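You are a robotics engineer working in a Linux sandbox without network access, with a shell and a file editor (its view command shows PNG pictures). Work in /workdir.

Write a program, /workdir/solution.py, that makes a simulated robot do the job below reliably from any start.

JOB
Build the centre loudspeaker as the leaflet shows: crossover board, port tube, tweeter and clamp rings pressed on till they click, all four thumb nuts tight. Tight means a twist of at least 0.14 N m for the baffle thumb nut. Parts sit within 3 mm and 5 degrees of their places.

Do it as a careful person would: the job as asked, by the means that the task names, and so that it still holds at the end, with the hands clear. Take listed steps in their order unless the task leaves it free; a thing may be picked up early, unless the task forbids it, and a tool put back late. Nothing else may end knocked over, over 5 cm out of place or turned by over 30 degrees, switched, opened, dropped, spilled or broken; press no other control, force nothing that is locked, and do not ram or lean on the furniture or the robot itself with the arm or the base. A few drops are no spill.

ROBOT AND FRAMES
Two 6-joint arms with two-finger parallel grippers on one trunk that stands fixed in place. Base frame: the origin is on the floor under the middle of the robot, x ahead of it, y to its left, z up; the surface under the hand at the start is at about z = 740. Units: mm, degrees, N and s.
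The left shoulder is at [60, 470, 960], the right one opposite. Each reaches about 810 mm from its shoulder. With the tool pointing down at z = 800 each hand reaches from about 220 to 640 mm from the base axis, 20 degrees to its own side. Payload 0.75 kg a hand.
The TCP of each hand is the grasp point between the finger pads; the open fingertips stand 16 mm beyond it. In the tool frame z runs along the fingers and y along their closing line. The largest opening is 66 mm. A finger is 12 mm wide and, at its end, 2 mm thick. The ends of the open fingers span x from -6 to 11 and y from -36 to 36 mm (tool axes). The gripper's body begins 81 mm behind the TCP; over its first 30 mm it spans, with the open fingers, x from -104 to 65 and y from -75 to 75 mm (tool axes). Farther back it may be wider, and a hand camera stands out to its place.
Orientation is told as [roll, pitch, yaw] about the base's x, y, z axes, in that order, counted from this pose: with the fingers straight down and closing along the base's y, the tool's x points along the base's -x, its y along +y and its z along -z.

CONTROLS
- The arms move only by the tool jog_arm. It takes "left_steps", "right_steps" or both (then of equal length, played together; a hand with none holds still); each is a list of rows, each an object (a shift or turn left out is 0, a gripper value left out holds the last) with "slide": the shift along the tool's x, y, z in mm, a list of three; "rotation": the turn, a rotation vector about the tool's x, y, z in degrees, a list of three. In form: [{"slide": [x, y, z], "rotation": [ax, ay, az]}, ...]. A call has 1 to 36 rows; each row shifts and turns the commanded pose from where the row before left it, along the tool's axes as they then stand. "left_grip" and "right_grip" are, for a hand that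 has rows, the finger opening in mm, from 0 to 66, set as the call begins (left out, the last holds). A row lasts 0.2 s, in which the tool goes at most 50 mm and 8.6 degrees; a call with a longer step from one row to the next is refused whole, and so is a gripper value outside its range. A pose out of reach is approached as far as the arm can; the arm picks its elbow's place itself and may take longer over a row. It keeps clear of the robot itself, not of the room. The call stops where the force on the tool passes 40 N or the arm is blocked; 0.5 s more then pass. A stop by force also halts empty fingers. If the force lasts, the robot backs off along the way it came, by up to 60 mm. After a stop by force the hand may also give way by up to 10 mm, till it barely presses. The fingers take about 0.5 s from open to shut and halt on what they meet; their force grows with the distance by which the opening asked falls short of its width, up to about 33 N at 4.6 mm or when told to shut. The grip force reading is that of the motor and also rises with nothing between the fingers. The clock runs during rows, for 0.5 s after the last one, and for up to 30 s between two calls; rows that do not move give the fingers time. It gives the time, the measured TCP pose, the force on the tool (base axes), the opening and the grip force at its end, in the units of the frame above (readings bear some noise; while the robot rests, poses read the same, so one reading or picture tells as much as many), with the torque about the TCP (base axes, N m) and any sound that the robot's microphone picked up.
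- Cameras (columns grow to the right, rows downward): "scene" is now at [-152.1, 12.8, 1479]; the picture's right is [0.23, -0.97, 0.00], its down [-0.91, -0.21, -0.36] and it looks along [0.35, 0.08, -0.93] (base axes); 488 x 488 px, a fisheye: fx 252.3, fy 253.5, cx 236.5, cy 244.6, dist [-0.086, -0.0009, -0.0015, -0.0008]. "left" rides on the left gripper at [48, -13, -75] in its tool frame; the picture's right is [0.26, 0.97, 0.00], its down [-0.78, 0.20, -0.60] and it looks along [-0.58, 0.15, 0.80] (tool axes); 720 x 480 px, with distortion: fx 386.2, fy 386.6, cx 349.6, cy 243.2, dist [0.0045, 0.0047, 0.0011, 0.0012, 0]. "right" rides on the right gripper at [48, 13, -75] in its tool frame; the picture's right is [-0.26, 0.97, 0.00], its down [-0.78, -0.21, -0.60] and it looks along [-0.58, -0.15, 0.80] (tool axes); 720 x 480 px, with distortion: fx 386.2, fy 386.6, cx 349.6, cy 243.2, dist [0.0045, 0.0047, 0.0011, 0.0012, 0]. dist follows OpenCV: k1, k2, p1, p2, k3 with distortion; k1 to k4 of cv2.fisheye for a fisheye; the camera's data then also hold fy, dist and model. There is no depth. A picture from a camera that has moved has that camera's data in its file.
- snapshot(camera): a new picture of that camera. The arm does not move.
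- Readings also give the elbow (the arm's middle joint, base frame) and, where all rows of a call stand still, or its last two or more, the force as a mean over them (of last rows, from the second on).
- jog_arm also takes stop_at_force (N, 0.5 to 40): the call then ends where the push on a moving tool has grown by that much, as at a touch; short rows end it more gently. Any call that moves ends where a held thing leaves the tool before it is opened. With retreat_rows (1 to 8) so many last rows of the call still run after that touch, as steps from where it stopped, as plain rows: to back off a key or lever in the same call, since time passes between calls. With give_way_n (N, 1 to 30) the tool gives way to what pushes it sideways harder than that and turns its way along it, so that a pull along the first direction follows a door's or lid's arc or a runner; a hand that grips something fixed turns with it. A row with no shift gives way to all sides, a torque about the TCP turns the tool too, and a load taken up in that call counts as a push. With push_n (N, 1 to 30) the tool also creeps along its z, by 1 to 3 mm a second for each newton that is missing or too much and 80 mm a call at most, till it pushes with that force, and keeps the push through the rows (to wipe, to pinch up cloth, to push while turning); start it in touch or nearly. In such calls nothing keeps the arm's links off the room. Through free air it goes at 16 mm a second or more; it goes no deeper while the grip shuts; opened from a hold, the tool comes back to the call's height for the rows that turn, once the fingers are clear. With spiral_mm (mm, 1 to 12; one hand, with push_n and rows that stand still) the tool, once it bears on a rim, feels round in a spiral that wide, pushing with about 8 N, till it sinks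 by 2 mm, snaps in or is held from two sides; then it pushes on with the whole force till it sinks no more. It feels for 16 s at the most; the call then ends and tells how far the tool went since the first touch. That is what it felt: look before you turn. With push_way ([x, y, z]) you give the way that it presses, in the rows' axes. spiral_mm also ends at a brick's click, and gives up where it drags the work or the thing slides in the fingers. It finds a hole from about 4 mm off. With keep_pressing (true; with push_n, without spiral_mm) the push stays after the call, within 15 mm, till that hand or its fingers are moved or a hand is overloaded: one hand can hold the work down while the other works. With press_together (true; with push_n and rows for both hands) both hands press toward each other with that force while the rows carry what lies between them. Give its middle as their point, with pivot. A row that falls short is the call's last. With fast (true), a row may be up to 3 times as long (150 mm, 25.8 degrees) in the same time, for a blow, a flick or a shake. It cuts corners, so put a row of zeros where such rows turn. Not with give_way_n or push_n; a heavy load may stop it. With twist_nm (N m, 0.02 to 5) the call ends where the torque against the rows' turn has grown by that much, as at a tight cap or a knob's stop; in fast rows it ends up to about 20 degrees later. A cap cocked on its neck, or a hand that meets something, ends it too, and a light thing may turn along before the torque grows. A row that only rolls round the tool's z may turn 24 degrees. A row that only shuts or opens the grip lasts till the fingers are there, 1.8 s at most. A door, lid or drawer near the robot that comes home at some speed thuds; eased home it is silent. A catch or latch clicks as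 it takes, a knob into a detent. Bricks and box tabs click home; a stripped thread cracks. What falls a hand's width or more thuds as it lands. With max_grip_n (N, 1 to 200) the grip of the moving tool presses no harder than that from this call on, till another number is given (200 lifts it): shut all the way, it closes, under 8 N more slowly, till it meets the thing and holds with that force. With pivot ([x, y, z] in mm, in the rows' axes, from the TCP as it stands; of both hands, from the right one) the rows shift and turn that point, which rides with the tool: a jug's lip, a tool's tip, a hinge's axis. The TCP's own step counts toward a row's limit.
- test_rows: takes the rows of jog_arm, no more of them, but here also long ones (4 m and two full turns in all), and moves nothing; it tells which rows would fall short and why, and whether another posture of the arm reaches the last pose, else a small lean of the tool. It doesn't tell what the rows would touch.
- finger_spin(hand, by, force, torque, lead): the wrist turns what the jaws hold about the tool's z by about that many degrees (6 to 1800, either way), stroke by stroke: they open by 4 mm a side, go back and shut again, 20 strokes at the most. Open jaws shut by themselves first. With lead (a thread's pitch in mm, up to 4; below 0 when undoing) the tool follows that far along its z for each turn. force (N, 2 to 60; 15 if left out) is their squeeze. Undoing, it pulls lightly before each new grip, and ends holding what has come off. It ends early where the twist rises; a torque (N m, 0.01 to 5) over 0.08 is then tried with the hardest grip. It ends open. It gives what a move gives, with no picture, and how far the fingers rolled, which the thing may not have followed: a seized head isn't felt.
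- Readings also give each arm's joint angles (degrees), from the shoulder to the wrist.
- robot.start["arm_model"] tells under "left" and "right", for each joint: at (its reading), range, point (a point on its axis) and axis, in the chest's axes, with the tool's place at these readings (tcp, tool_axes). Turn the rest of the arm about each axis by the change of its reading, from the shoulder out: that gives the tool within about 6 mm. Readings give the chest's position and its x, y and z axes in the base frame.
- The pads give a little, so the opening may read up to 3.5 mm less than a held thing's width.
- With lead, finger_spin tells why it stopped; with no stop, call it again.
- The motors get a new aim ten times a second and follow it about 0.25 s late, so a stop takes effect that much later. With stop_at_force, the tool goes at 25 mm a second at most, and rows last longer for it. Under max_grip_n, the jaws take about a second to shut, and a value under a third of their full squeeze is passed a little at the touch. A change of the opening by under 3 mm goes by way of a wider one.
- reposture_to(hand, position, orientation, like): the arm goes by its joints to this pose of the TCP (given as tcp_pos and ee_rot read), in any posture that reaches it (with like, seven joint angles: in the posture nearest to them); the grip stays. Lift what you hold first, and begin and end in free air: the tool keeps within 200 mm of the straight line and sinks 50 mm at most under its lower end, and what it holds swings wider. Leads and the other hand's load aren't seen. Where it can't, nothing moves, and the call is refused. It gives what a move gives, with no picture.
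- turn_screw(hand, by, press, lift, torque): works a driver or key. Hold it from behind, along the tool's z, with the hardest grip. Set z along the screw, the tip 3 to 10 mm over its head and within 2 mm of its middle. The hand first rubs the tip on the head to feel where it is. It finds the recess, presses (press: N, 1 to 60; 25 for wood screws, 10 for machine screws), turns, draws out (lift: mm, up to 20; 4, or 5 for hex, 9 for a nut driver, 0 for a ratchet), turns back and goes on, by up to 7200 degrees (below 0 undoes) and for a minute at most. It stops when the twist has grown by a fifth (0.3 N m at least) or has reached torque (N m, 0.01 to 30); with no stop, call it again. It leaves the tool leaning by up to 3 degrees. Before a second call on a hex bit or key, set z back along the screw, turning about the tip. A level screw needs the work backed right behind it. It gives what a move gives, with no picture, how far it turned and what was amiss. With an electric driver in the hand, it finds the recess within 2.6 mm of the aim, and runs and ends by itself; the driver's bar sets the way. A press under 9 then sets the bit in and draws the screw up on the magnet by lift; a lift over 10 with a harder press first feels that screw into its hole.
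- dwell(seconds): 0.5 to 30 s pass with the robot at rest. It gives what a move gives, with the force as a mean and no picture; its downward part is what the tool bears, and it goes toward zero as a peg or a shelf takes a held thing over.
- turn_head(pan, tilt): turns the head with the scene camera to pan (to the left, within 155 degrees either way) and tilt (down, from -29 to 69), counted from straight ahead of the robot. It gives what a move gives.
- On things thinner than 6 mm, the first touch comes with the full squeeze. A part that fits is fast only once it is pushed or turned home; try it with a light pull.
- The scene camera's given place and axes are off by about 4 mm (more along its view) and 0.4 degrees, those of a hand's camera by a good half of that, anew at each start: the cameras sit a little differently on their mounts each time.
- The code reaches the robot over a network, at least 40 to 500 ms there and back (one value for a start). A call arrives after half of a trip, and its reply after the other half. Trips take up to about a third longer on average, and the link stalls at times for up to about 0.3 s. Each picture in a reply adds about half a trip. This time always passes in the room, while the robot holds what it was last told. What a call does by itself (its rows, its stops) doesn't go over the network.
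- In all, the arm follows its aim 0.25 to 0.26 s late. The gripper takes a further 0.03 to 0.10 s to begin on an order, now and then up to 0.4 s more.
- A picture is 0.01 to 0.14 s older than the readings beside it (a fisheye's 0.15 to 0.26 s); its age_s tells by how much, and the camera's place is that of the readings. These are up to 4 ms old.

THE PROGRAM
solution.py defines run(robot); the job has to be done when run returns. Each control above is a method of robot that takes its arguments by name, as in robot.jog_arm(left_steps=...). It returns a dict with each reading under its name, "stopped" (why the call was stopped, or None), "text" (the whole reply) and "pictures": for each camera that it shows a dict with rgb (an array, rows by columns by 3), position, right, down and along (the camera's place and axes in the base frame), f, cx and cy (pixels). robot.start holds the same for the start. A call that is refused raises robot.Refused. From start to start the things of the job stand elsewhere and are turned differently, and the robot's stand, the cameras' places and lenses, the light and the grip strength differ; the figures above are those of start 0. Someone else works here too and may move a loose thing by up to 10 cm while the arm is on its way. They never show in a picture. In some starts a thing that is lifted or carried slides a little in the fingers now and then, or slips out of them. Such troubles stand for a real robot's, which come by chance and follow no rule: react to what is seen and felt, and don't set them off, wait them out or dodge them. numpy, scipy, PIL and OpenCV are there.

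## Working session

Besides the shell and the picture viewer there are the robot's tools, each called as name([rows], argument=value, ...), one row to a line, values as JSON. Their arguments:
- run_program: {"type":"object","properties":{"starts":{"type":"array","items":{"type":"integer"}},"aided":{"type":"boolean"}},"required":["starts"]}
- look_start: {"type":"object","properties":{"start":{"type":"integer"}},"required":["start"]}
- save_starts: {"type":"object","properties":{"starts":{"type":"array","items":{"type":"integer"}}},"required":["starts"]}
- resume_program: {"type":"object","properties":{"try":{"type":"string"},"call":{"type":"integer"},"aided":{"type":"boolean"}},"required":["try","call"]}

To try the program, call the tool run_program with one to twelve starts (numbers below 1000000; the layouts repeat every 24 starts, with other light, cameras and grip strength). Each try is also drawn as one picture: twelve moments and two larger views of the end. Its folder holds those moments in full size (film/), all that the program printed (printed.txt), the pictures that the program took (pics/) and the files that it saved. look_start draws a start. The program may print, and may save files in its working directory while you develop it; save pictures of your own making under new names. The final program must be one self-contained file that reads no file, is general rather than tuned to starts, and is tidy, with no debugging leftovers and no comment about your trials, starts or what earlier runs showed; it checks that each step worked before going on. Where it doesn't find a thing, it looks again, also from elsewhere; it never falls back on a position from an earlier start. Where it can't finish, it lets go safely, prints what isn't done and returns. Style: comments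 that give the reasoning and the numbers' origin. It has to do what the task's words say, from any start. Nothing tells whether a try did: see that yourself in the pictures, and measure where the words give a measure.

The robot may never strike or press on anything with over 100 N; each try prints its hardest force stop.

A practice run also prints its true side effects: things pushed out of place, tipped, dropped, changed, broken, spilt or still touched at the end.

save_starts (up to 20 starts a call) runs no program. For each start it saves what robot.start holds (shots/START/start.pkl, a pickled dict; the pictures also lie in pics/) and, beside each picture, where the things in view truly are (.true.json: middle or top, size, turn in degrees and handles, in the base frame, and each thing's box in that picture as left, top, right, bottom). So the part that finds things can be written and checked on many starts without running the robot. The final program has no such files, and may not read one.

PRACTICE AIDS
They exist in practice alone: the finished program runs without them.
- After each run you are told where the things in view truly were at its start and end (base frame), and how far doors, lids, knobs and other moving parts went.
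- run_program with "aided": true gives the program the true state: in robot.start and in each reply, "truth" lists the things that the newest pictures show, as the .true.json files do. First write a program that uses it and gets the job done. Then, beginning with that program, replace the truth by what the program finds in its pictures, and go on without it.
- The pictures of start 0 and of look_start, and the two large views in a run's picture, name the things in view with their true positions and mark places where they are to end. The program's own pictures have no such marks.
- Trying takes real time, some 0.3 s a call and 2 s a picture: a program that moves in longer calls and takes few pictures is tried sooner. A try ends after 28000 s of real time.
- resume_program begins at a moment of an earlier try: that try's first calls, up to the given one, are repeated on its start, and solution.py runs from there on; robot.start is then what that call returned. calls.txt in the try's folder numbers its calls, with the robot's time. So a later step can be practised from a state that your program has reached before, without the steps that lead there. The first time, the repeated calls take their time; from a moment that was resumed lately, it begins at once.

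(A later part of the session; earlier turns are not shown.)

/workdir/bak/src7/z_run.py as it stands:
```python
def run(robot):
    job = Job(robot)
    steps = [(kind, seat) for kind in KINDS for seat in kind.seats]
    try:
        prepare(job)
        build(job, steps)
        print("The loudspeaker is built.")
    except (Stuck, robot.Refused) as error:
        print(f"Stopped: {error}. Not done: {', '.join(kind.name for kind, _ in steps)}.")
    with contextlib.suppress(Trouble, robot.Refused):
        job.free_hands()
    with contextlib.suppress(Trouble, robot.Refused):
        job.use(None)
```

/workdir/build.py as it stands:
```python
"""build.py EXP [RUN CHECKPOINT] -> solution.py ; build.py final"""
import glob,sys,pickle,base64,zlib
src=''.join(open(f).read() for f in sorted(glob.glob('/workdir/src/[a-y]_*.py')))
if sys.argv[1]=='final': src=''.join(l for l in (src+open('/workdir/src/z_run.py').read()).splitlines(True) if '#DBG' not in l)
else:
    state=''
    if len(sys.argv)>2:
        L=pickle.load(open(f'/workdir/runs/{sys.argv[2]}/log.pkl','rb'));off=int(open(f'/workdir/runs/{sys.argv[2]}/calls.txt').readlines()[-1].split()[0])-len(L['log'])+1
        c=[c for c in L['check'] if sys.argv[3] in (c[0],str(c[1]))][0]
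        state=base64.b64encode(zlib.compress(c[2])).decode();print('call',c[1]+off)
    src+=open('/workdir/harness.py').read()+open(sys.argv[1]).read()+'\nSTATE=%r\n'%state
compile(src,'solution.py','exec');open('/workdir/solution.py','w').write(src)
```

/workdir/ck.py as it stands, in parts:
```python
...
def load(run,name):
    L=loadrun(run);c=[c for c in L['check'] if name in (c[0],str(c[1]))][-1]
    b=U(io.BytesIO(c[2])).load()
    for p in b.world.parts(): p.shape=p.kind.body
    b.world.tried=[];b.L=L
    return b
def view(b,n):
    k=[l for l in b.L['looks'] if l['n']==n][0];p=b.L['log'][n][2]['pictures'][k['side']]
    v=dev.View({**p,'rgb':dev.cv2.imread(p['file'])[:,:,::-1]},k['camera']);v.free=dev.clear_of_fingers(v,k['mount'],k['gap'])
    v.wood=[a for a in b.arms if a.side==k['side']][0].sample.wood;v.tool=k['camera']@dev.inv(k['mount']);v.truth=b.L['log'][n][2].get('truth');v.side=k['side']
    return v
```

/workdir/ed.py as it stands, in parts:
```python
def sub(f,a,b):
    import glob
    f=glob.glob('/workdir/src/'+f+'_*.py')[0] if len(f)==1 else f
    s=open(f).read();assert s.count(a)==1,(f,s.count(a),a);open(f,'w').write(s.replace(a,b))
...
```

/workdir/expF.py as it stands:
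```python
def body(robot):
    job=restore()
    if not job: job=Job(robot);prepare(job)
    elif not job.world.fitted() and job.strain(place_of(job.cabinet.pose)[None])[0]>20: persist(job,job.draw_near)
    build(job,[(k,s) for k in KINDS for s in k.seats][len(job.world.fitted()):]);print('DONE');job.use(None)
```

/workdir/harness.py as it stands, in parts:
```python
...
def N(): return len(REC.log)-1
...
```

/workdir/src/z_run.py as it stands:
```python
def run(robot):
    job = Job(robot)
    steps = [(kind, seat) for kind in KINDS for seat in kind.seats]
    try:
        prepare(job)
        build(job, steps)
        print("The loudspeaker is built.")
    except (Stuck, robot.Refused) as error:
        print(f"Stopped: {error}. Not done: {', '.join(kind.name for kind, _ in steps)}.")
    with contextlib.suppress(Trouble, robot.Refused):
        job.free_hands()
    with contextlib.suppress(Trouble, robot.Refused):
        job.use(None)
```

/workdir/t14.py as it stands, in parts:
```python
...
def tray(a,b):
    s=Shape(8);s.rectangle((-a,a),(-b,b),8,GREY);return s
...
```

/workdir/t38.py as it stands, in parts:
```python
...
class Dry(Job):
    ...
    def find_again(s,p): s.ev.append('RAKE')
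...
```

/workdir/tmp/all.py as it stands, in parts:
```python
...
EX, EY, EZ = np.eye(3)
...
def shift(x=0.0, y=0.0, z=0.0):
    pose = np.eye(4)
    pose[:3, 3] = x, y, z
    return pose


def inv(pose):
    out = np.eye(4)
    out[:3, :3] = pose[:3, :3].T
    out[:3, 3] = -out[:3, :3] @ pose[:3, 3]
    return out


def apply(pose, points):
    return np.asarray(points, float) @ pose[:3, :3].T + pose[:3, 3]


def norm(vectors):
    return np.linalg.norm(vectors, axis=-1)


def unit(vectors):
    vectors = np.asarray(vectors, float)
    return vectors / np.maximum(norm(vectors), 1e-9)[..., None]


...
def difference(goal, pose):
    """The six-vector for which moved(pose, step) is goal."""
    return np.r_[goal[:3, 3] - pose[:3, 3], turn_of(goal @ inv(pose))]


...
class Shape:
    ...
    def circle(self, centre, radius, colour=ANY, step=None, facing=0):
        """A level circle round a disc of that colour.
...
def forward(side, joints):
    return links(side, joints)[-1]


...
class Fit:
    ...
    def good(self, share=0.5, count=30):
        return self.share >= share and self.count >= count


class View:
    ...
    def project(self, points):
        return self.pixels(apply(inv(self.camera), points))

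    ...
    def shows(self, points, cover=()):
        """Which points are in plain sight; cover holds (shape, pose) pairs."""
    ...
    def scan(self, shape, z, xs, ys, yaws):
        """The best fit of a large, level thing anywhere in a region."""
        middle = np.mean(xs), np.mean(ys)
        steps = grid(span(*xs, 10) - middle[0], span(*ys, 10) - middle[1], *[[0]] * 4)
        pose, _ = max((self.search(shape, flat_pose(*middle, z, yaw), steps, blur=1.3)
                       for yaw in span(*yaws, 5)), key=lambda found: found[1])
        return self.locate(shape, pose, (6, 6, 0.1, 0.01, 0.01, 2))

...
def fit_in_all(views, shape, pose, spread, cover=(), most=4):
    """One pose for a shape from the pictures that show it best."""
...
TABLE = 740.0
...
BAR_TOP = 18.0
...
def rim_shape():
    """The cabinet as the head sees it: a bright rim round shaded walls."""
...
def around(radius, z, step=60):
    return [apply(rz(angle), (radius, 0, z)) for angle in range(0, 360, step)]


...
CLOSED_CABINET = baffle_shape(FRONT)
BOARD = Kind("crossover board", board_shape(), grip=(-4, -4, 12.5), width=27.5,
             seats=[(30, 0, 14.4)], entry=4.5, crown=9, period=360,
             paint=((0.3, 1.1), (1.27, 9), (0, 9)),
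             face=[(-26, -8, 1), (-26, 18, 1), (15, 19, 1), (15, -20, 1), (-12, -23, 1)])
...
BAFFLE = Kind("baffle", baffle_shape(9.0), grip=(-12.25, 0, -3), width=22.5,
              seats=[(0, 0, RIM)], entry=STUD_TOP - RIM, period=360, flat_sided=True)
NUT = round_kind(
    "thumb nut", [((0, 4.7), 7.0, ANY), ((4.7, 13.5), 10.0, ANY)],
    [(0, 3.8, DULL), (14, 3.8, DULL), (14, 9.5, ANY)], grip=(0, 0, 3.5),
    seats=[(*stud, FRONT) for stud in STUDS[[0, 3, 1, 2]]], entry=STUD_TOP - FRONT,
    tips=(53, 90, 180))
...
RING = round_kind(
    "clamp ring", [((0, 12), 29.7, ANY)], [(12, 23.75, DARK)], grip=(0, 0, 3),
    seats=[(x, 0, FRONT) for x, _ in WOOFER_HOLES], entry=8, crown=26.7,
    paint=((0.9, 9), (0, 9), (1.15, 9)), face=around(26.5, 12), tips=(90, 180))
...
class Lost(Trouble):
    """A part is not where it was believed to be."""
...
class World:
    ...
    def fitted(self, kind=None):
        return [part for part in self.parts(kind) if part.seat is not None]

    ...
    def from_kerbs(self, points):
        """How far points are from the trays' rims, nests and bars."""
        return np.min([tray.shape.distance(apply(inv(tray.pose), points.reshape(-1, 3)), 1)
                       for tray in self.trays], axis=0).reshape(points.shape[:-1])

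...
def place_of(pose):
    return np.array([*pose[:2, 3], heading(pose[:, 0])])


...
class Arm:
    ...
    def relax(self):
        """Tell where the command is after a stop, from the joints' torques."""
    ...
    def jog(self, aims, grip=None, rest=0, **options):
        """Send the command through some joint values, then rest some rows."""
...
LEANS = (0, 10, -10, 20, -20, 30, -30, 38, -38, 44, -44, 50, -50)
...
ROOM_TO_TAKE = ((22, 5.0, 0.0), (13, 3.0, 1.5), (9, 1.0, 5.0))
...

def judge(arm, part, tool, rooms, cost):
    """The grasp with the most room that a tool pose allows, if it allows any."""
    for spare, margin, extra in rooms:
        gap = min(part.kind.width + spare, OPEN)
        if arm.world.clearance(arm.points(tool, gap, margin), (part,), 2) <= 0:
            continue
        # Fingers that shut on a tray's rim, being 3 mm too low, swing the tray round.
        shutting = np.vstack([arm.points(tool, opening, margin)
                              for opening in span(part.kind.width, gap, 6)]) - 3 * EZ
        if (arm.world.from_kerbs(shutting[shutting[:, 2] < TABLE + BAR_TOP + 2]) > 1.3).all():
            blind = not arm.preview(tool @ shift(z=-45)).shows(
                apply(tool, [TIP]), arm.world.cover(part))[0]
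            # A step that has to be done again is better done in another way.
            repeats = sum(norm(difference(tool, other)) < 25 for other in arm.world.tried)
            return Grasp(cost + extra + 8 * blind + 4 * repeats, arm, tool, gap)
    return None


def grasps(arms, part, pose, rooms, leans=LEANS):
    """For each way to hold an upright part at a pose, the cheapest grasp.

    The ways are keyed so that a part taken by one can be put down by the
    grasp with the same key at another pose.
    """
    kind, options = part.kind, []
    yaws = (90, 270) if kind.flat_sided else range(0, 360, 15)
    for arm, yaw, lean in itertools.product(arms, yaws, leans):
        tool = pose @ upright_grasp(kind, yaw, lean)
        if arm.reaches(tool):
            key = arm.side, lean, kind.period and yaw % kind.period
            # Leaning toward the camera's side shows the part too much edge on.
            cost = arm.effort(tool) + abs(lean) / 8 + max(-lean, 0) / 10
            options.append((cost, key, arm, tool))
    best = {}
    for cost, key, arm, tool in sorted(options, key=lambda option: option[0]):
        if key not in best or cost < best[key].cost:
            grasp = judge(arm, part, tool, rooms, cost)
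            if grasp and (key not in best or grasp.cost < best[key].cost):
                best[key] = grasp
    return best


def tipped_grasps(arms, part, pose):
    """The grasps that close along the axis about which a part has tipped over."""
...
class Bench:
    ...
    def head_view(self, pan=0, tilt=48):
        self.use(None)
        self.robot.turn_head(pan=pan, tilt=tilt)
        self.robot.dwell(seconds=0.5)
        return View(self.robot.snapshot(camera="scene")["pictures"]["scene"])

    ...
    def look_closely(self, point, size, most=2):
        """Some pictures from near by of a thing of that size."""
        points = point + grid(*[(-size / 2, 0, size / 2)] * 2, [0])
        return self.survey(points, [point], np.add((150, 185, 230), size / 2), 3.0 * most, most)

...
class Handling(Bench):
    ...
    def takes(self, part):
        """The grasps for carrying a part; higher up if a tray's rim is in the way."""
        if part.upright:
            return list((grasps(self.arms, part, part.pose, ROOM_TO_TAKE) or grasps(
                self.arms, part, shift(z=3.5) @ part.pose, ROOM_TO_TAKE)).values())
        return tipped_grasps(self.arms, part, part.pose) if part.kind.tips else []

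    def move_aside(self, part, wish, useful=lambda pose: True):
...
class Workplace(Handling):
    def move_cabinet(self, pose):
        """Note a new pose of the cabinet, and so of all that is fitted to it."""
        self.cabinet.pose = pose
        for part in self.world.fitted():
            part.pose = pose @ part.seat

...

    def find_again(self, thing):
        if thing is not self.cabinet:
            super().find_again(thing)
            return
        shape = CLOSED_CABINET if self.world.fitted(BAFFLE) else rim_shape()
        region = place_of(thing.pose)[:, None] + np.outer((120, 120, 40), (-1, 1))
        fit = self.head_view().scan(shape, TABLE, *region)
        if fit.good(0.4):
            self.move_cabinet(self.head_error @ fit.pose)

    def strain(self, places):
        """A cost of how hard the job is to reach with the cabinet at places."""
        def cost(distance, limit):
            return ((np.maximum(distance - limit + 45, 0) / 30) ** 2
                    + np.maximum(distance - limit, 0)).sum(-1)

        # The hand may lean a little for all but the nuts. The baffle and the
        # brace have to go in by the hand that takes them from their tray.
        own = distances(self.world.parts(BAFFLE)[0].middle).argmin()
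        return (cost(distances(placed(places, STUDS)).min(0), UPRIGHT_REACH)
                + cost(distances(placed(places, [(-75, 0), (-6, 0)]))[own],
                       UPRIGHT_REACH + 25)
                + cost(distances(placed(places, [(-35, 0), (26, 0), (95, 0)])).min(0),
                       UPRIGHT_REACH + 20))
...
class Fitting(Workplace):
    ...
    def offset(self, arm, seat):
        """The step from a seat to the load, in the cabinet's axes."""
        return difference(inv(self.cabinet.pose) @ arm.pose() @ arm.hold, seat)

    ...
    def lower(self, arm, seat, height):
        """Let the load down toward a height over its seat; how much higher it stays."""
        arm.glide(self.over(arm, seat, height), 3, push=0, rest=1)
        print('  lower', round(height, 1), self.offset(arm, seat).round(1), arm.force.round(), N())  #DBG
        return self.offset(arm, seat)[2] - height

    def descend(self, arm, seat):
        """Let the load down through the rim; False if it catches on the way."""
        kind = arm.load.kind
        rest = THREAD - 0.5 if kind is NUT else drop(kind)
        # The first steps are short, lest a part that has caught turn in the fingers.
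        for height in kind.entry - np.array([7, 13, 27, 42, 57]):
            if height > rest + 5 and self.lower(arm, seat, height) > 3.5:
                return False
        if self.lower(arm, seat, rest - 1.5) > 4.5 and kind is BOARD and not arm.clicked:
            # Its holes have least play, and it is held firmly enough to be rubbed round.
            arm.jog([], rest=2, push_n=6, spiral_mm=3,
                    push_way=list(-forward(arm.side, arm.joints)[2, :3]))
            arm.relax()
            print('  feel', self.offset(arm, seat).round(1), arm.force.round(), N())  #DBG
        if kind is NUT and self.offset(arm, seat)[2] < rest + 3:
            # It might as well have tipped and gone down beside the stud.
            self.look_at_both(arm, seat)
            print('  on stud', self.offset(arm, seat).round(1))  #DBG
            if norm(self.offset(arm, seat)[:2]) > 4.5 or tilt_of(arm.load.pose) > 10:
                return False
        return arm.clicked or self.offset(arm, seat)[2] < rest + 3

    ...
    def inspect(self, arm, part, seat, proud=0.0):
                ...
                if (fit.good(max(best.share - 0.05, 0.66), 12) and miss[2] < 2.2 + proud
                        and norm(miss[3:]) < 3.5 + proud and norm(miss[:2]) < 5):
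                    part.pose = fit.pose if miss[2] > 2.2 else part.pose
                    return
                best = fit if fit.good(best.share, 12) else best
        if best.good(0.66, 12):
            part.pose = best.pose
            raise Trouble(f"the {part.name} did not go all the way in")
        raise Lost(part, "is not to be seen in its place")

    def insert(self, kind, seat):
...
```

View /workdir/runs/024_start14/film.png

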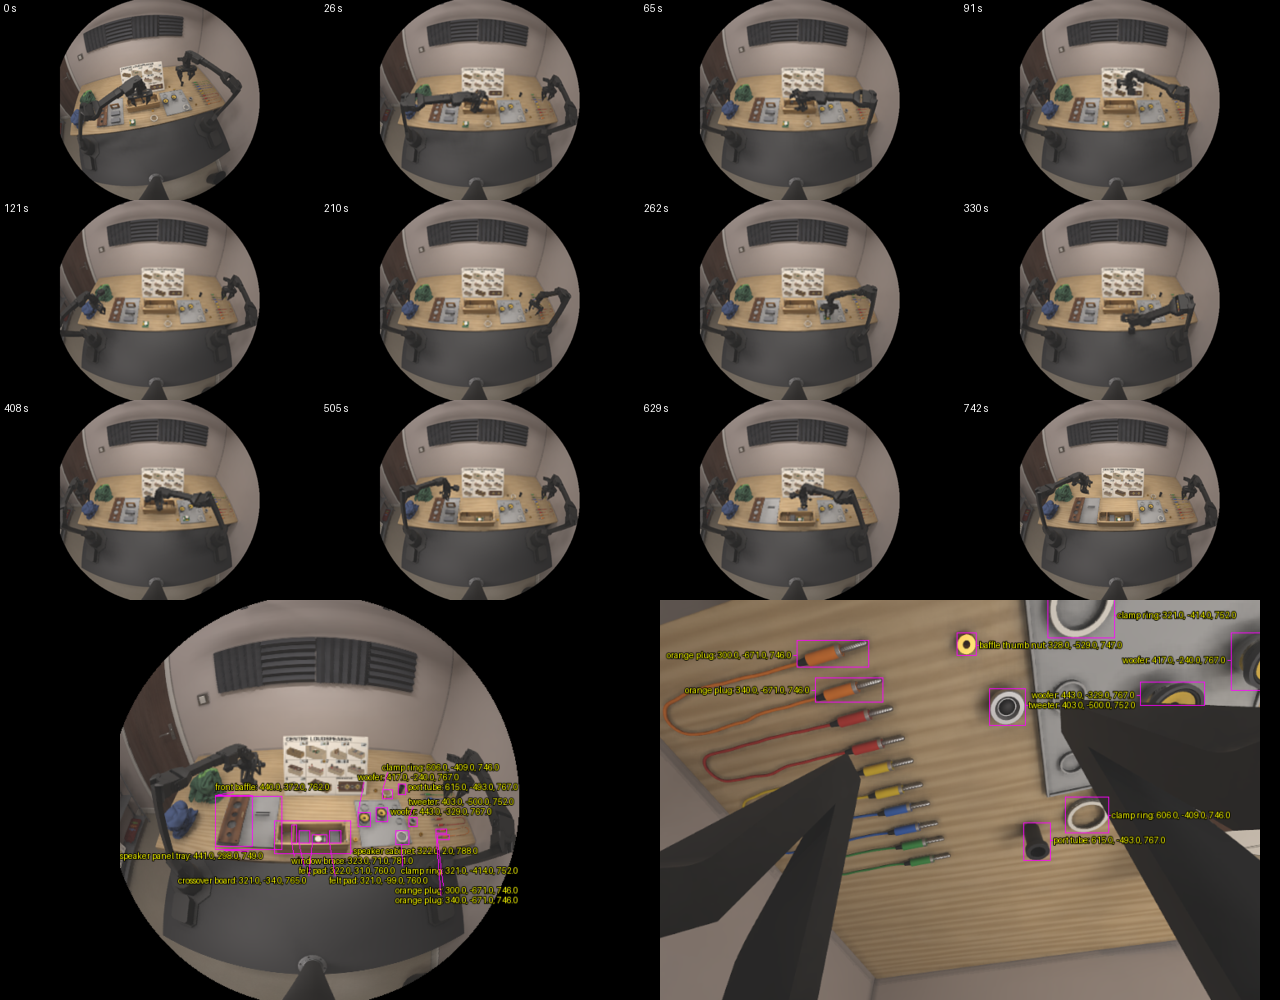

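```bash
cd /workdir && sed -n '/def cone/,/def circle/p;/def distance/,/^$/p' src/b_shapes.py | head -70; python3 - <<'E'
import cv2,json,glob
ims=[]
for f in sorted(glob.glob('/workdir/shots/19/pics/*.png')):
    T=json.load(open(f[:-4]+'.true.json'));T=T if isinstance(T,list) else T.get('things',T)
    for t in T:
        if 'nut' in t['name'] and abs(t['centre'][0]-554)<2:
            b=t['box'] if 'box' in t else [v for k,v in t.items() if 'box' in k][0];im=cv2.imread(f);c=int((b[0]+b[2])/2),int((b[1]+b[3])/2);r=int(5*(b[2]-b[0]))
            ims.append(cv2.resize(cv2.getRectSubPix(im,(2*r,2*r),c),(400,400),interpolation=cv2.INTER_CUBIC));print(f)
cv2.imwrite('/workdir/tmp/m.png',cv2.hconcat(ims))
E
```

```text
    def cone(self, centre, zs, radii, colour=None):
        """An upright round solid; with a colour, its flanks are edges too."""
        cone = np.array(centre, float), zs, np.broadcast_to(radii, 2)
        self.cones.append(cone)
        if colour is not None:
            self.flanks.append((cone, colour))

    def drum(self, zs, radii, colour=ANY, centre=(0, 0)):
        """A round solid whose whole silhouette is made of edges."""
        self.cone(centre, zs, radii, colour)
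        for z, radius, facing in zip(zs, np.broadcast_to(radii, 2), (-1, 1)):
            self.circle((*centre, z), radius, colour, facing=facing)

    def distance(self, points, first=0):
    def distance(self, points, first=0):
        """How far points are from the solids, from the first box on; below 0 inside."""
        """How far points are from the solids, from the first box on; below 0 inside."""
        nearest = np.full(len(points), np.inf)
        nearest = np.full(len(points), np.inf)
        excesses = [np.maximum(low - points, points - high)
        excesses = [np.maximum(low - points, points - high)
                    for low, high in self.boxes[first:]]
                    for low, high in self.boxes[first:]]
        for centre, zs, radii in self.cones:
        for centre, zs, radii in self.cones:
            z = points[:, 2]
            z = points[:, 2]
            excesses.append(np.c_[
            excesses.append(np.c_[
                norm(points[:, :2] - centre) - np.interp(z, zs, radii),
                norm(points[:, :2] - centre) - np.interp(z, zs, radii),
                np.maximum(zs[0] - z, z - zs[1])])
                np.maximum(zs[0] - z, z - zs[1])])
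        for excess in excesses:
        for excess in excesses:
            nearest = np.minimum(nearest, norm(np.maximum(excess, 0))
            nearest = np.minimum(nearest, norm(np.maximum(excess, 0))
                                 + np.minimum(excess.max(1), 0))
                                 + np.minimum(excess.max(1), 0))
        return nearest
        return nearest


    def bounds(self):
        """The lowest and the highest corner of a box round the solids."""
        corners = np.vstack(self.boxes + [
            [np.r_[centre - max(radii), zs[0]], np.r_[centre + max(radii), zs[1]]]
            for centre, zs, radii in self.cones])
        return corners.min(0), corners.max(0)

    def hides(self, points, eye, grow=-0.25):
        """Which points lie behind the solids, grown by a margin."""
        way = eye - points
        way[np.abs(way) < 1e-6] = 1e-6

        def behind(low, high):
            near, far = (low - grow - points) / way, (high + grow - points) / way
            return (np.maximum(np.minimum(near, far).max(1), 0)
                    < np.minimum(np.maximum(near, far).min(1), 1))

        hidden = np.zeros(len(points), bool)
        if not (self.boxes or self.cones) or not behind(*self.bounds).any():
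            return hidden
        for box in self.boxes:
            hidden |= behind(*box)
        level = (way[:, :2] ** 2).sum(1)
        for centre, zs, radii in self.cones:
            # A cone counts as three cylinders that lie inside it.
            cuts = np.linspace(0, 1, 2 if radii[0] == radii[1] else 4)Traceback (most recent call last):
  File "<stdin>", line 7, in <module>
IndexError: list index out of range
```

View /workdir/tmp/m.png

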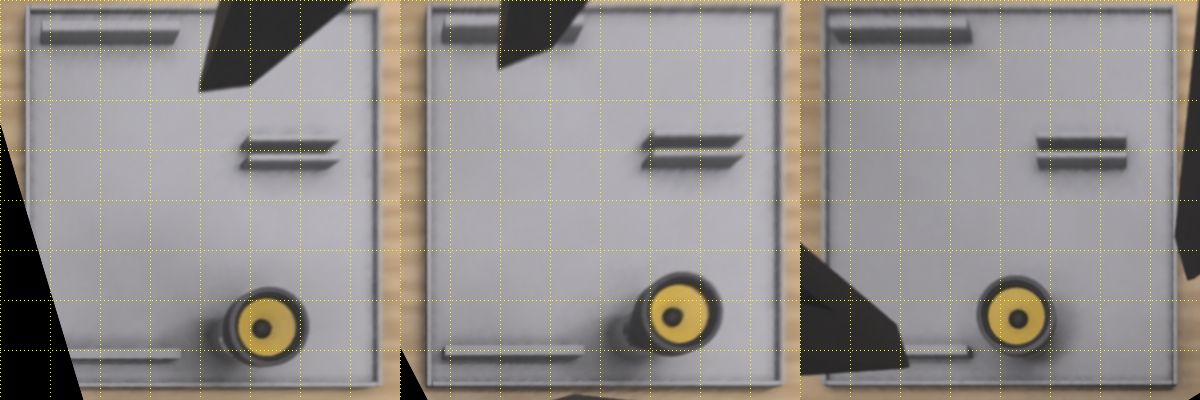

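```bash
cd /workdir && ls shots/19/pics; python3 - <<'E'
import cv2
a=cv2.imread('/workdir/shots/19/pics/000_right.png');b=cv2.imread('/workdir/shots/19/pics/000_scene.png')
cv2.imwrite('/workdir/tmp/m.png',cv2.hconcat([a,cv2.resize(b[90:250,200:360],(480,480),interpolation=cv2.INTER_CUBIC)]))
E
```

```text
000_left.json
000_left.png
000_left.true.json
000_right.json
000_right.png
000_right.true.json
000_scene.json
000_scene.png
000_scene.true.json
```

View /workdir/tmp/m.png

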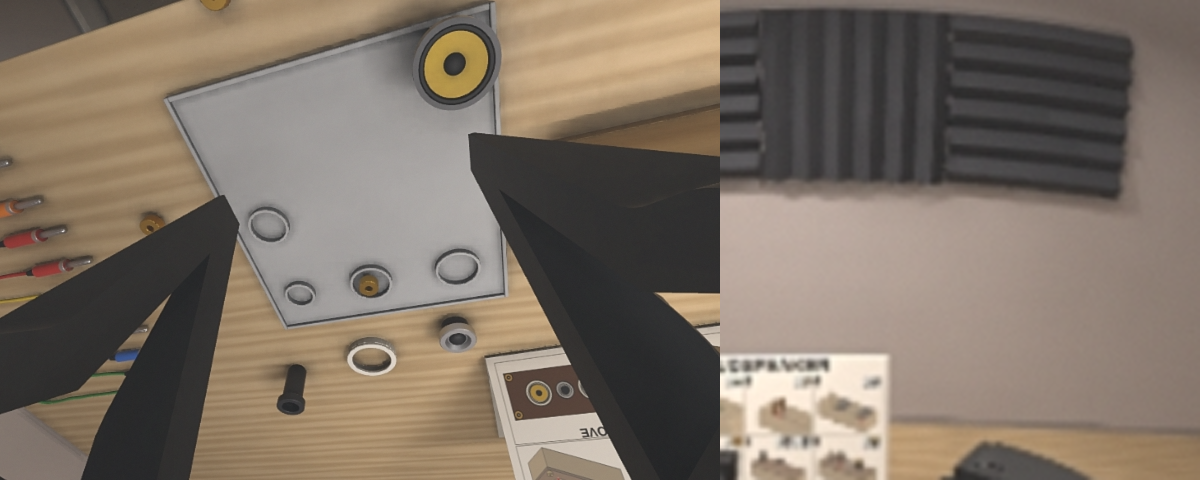

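```bash
cd /workdir && cat ck.py; sed -n '/^def gripper_points/,/^$/p' src/e_gripper.py; sed -n 5,30p src/e_gripper.py; cat > t56.py <<'E'
from dev import *
import ck
job=ck.load('024_start0','find_parts');tray=job.world.trays[0]
L=pickle.load(open('runs/024_start0/log.pkl','rb'))
out=[]
c=apply(tray.pose,(85,-10,6))
for l in L['looks']:
    if l['n']>700: break
    loc=apply(inv(l['camera']),c)
    if loc[2]>0 and abs(loc[0]/loc[2])<0.8 and -0.55<loc[1]/loc[2]<0.3: out.append((norm(loc)/np.sqrt(1-(unit(l['camera'][:3,3]-c)[2])**2),l['n']))
ims=[]
for _,n in sorted(out)[:12]:
    v=ck.view(job,n)
    if not v.shows(c+np.array(around(22,0))).all(): continue
    p=v.project(c[None])[0];r=int(40*386/apply(inv(v.camera),c)[2]);s=400/(2*r)
    im=cv2.warpAffine(v.rgb[...,::-1].astype(np.uint8),np.array([[s,0,200-s*p[0]],[0,s,200-s*p[1]]]),(400,400),flags=cv2.INTER_CUBIC)
    for z,col in ((0,(0,0,255)),(7,(0,255,0))):
        for q in v.project(c+np.array(around(22,z,10))): cv2.circle(im,tuple(((q-p)*s+200).astype(int).tolist()),1,col,-1)
    ims.append(im)
cv2.imwrite('tmp/m.png',cv2.hconcat(ims[:3]))
E
OMP_NUM_THREADS=1 python3 t56.py
```

```text
"""load(run, checkpoint) -> job with the current sources"""
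import dev,io,pickle,numpy as np
from replay import loadrun
class U(pickle.Unpickler):
    def persistent_load(s,k): return None if k=='ROBOT' else np.zeros((480,720,3),np.uint8) if k=='_BLANK' else getattr(dev,k)
def load(run,name):
    L=loadrun(run);c=[c for c in L['check'] if name in (c[0],str(c[1]))][-1]
    b=U(io.BytesIO(c[2])).load()
    for p in b.world.parts(): p.shape=p.kind.body
    b.world.tried=[];b.L=L
    return b
def view(b,n):
    k=[l for l in b.L['looks'] if l['n']==n][0];p=b.L['log'][n][2]['pictures'][k['side']]
    v=dev.View({**p,'rgb':dev.cv2.imread(p['file'])[:,:,::-1]},k['camera']);v.free=dev.clear_of_fingers(v,k['mount'],k['gap'])
    v.wood=[a for a in b.arms if a.side==k['side']][0].sample.wood;v.tool=k['camera']@dev.inv(k['mount']);v.truth=b.L['log'][n][2].get('truth');v.side=k['side']
    return v
def gripper_points(side, gap, margin):
    """Points all over the gripper, grown by a margin except beyond its tips."""
    rings = BLADE[:, 0] + np.linspace(0, 1, 12)[:, None, None] ** 1.4 * (
        BLADE[:, 1] - BLADE[:, 0])
    finger = np.vstack([(rings + part * (np.roll(rings, 1, 1) - rings)).reshape(-1, 3)
                        for part in (0, 1 / 3, 2 / 3)] + [KNUCKLE[::5]])
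    points = on_fingers(finger, gap)
    eye = -13 * SIDES[side]
    # The slide rail, the hand camera, the bracket opposite it, and the wrist.
    for xs, ys, zs, step in (((-25, 25), (-75, 75), (-110, -70), 13),
                             ((25, 66), (eye - 11, eye + 11), (-92, -66), 12),
                             ((-104, -30), (-25, 25), (-150, -92), 20),
                             ((-35, 35), (-40, 40), (-230, -110), 35)):
        box = grid(*(span(*ends, step) for ends in (xs, ys, zs)))
        points.append(box[((box == box[0]) | (box == box[-1])).any(1)])
    points = np.vstack(points)
    return points + margin * (unit(points * (1, 1, 0)) + EZ * (points[:, 2:] < -40))


OPEN = 66.0
EMPTY = 3.0  # the 8 mm brace is the thinnest part, and the pads give by 3.5 mm
TIP = np.array([3.8, 0.0, 15.7])  # the middle of the fingers' 10 mm wide ends
# The four long edges of a finger's blade, each from its tip to its root:
# inside far from the camera, inside near it, outside near and outside far.
BLADE = np.array([[(-1.3, 0.0, 15.7), (-23.1, 6.0, -45.0)],
                  [(8.9, 0.0, 15.7), (19.5, 6.0, -45.0)],
                  [(8.6, 2.1, 15.7), (20.7, 28.7, -45.0)],
                  [(-1.3, 2.1, 15.7), (-23.1, 28.7, -45.0)]])
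KNUCKLE = np.array([(16.6 + 11.4 * np.cos(angle), y, 11.4 * np.sin(angle) - 50.9)
                    for angle in np.radians(range(-60, 150, 10)) for y in (6.5, 25.2)]
                   + [(x, y, -68.0) for x in (-20.0, 22.0) for y in (6.5, 25.2)])


def on_fingers(points, gap):
    """Points of one finger, placed on each of the two."""
    return [(points + EY * gap / 2) * (1, sign, 1) for sign in (-1, 1)]


def finger_shape(gap):
    """The edges that outline the open fingers, as a hand camera sees them."""
    shape = Shape(1.0)
    for sign, blade in zip((-1, 1), on_fingers(BLADE, gap)):
        for edge, outward in ((0, -sign * EY), (2, EX + sign * EY)):
            shape.line(blade[edge, 0], blade[edge].mean(0), outward, DARK)
```

View /workdir/tmp/m.png

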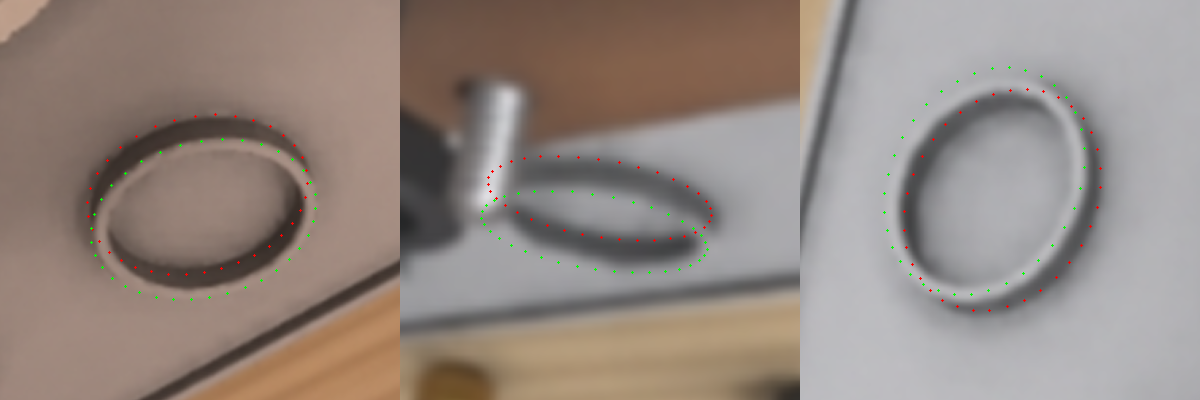

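```bash
cd /workdir && cat ed.py && cat > e5.py <<'E'
from ed import *
sub('j','''def judge(arm, part, tool, rooms, cost):
    """The grasp with the most room that a tool pose allows, if it allows any."""
''','''def judge(arm, part, tool, rooms, cost, sag=3.0):
    """The grasp with the most room that a tool pose allows, if it allows any.

    Fingers that shut on a tray's rim swing the tray round, so they must pass
    over it even if they are lower than planned by sag.
    """
''')
sub('j','''        # Fingers that shut on a tray's rim, being 3 mm too low, swing the tray round.
''','')
sub('j','''gap, 6)]) - 3 * EZ
        if (arm.world.from_kerbs(shutting[shutting[:, 2] < TABLE + BAR_TOP + 2]) > 1.3).all():''','''gap, 6)]) - sag * EZ
        shutting = shutting[shutting[:, 2] < TABLE + BAR_TOP + 2]
        if (arm.world.from_kerbs(shutting) > 0.43 * sag).all():''')
sub('j','def grasps(arms, part, pose, rooms, leans=LEANS):','def grasps(arms, part, pose, rooms, leans=LEANS, sag=3.0):')
sub('j','grasp = judge(arm, part, tool, rooms, cost)','grasp = judge(arm, part, tool, rooms, cost, sag)')
sub('l','''        """The grasps for carrying a part; higher up if a tray's rim is in the way."""
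        if part.upright:
            return list((grasps(self.arms, part, part.pose, ROOM_TO_TAKE) or grasps(
                self.arms, part, shift(z=3.5) @ part.pose, ROOM_TO_TAKE)).values())
        return tipped_grasps(self.arms, part, part.pose) if part.kind.tips else []
''','''        """The grasps for carrying a part; higher up beside a tray's rim or in a nest."""
        if not part.upright:
            return tipped_grasps(self.arms, part, part.pose) if part.kind.tips else []
        for higher, sag in ((0, 3), (3.5, 3), (5, 0)):
            found = grasps(self.arms, part, shift(z=higher) @ part.pose, ROOM_TO_TAKE, sag=sag)
            if found:
                break
        return list(found.values())
''')
sub('m','''    def find_again(self, thing):
        if thing is not self.cabinet:
            super().find_again(thing)
            return
        shape = CLOSED_CABINET if self.world.fitted(BAFFLE) else rim_shape()
        region = place_of(thing.pose)[:, None] + np.outer((120, 120, 40), (-1, 1))
        fit = self.head_view().scan(shape, TABLE, *region)
        if fit.good(0.4):
            self.move_cabinet(self.head_error @ fit.pose)
''','''    def find_again(self, thing):
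        """As for small parts, but the cabinet and the baffle are sought from the head."""
        def from_head(shape, z):
            region = place_of(thing.pose)[:, None] + np.outer((120, 120, 40), (-1, 1))
            fit = self.head_view().scan(shape, z, *region)
            return self.head_error @ fit.pose if fit.good(0.4) else thing.pose

        if thing is self.cabinet:
            self.move_cabinet(from_head(
                CLOSED_CABINET if self.world.fitted(BAFFLE) else rim_shape(), TABLE))
        elif thing.kind is BAFFLE:
            for pose in (from_head(thing.shape, TABLE + BAR_TOP), thing.origin, thing.pose):
                thing.pose = pose
                fit = fit_in_all(self.look_closely(thing.middle, 200, 3), thing.shape, pose,
                                 (6, 6, 4, 2, 2, 3))
                print('  baffle %.2f' % fit.share, fit.count, difference(fit.pose, thing.origin).round(1))  #DBG
                if fit.good(0.66):
                    thing.pose = fit.pose
                    return
            raise Lost(thing, "is not to be seen")
        else:
            super().find_again(thing)
''')
sub('n','''        # The first steps are short, lest a part that has caught turn in the fingers.
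        for height in kind.entry - np.array([7, 13, 27, 42, 57]):
            if height > rest + 5 and self.lower(arm, seat, height) > 3.5:
                return False
        if self.lower(arm, seat, rest - 1.5) > 4.5 and kind is BOARD and not arm.clicked:
            # Its holes have least play, and it is held firmly enough to be rubbed round.
            arm.jog([], rest=2, push_n=6, spiral_mm=3,
                    push_way=list(-forward(arm.side, arm.joints)[2, :3]))
            arm.relax()
            print('  feel', self.offset(arm, seat).round(1), arm.force.round(), N())  #DBG
        if kind is NUT''','''        if kind in (BOARD, RING):
            # These have least play, and sit firmly enough to be rubbed round.
            self.lower(arm, seat, kind.entry - 6)
            if self.offset(arm, seat)[2] > 0.6 * kind.entry and not arm.clicked:
                arm.jog([], rest=2, push_n=7, spiral_mm=3,
                        push_way=list(-forward(arm.side, arm.joints)[2, :3]))
                arm.relax()
                print('  feel', self.offset(arm, seat).round(1), arm.force.round(), N())  #DBG
            return arm.clicked or self.offset(arm, seat)[2] < 0.6 * kind.entry
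        # The first steps are short, lest a part that has caught turn in the fingers.
        # Later on, rubbing alone holds it back by up to 4 mm.
        for depth, lag in ((7, 3.5), (13, 3.5), (27, 7), (42, 7), (57, 7)):
            height = kind.entry - depth
            if height > rest + 5 and self.lower(arm, seat, height) > lag:
                return False
        self.lower(arm, seat, rest - 1.5)
        if kind is NUT''')
E
python3 e5.py && OMP_NUM_THREADS=1 python3 t38.py 19 8; grep -h -A3 "STEP crossover" runs/024*/out.txt | head -0; for d in runs/024*; do sed -n '/STEP cross/,/STEP window/p' $d/out.txt | grep -E "lower|feel|heard|press|touch" | sed 's/  */ /g' | cut -c1-70 | tr '\n' '|'; echo; done
```

```text
def sub(f,a,b):
    import glob
    f=glob.glob('/workdir/src/'+f+'_*.py')[0] if len(f)==1 else f
    s=open(f).read();assert s.count(a)==1,(f,s.count(a),a);open(f,'w').write(s.replace(a,b))
def cut(f,a,z,b):
    """replace from a up to (not including) z; z None: to the end"""
    import glob
    f=glob.glob('/workdir/src/'+f+'_*.py')[0] if len(f)==1 else f
    s=open(f).read();assert s.count(a)==1,(f,s.count(a),a);i=s.index(a);j=len(s) if z is None else s.index(z,i+1);open(f,'w').write(s[:i]+b+s[j:])
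19 s0 [nut l44] [nut r10] [tweeter r44] [tube r30] [ring r30] 21s
8 s0 RAKE [nut r0] [nut r38 180>90] [nut l44 90>0] RAKE RAKE [nut r20 90>65] [nut r20 53>0] [tube r0] [ring r30] 26s
 [218] jog_arm stopped=None heard=snap| lower -1.5 [-1.2 -1.3 -0.5 -0.3 0.2 -0.1] [-7. 9. 6.] 218|
 [216] jog_arm stopped=None heard=snap| lower -1.5 [-1.3 0.2 -0.6 0. 0.3 0.1] [-8. 14. 6.] 216|
 lower -1.5 [ 2.9 2.3 5. 0.6 -0.7 -0. ] [-4. 8. 9.] 193| [194] jog_arm stopped=stopped in row 2 (left hand): it sank and bears| feel [-1.9 -3.3 -0.8 0.8 -0.6 0.4] [ 7. -10. 3.] 194|
 lower -1.5 [ 0.4 0.7 1.3 0.3 -0.2 0.1] [ 2. -2. 6.] 242| [251] jog_arm stopped=None heard=snap| touch [ 0.8 -0.6 -0.5] [-0. 0. 6.] 251|
 lower -1.5 [-0. 0.8 0.6 0.2 -0. 0. ] [-1. -1. 6.] 232| [241] jog_arm stopped=None heard=snap| touch [ 0.1 -0.4 -0.4] [-3. -6. 8.] 241|
 lower -1.5 [ 0.1 0.5 0.2 0.2 -0.2 -0. ] [-0. 1. 6.] 229| [238] jog_arm stopped=None heard=snap| touch [ 0.9 -0.3 -0.5] [-1. 1. 6.] 238|
 lower -1.5 [-1.9 -1.6 5.2 -0.3 0.4 0.2] [ 0. 0. 14.] 211| [212] jog_arm stopped=stopped in row 2 (left hand): it sank and bears| feel [ 2.5 -3.7 -1.7 -1.6 2.9 -0.5] [ 0. -0. 2.] 212|
 lower -1.5 [ 0.5 0.8 3.3 0.2 -0.2 0. ] [ 2. -2. 5.] 210| [211] jog_arm stopped=stopped in row 2 (left hand): it sank and bears| feel [-0.1 1.2 -1.1 0.1 -0.2 0. ] [-1. -0. 1.] 211|
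```

```bash
cd /workdir && python3 - <<'E'
from ed import *
sub('n','''        raise Lost(part, "is not to be seen in its place")
''','''        if not (kind.crown and arm.clicked):  # the click is proof enough
            raise Lost(part, "is not to be seen in its place")
''')
E
python3 build.py expF.py; free -m
```

```text
               total        used        free      shared  buff/cache   available
Mem:            3984         374        3291          13         567        3610
Swap:              0           0           0
```

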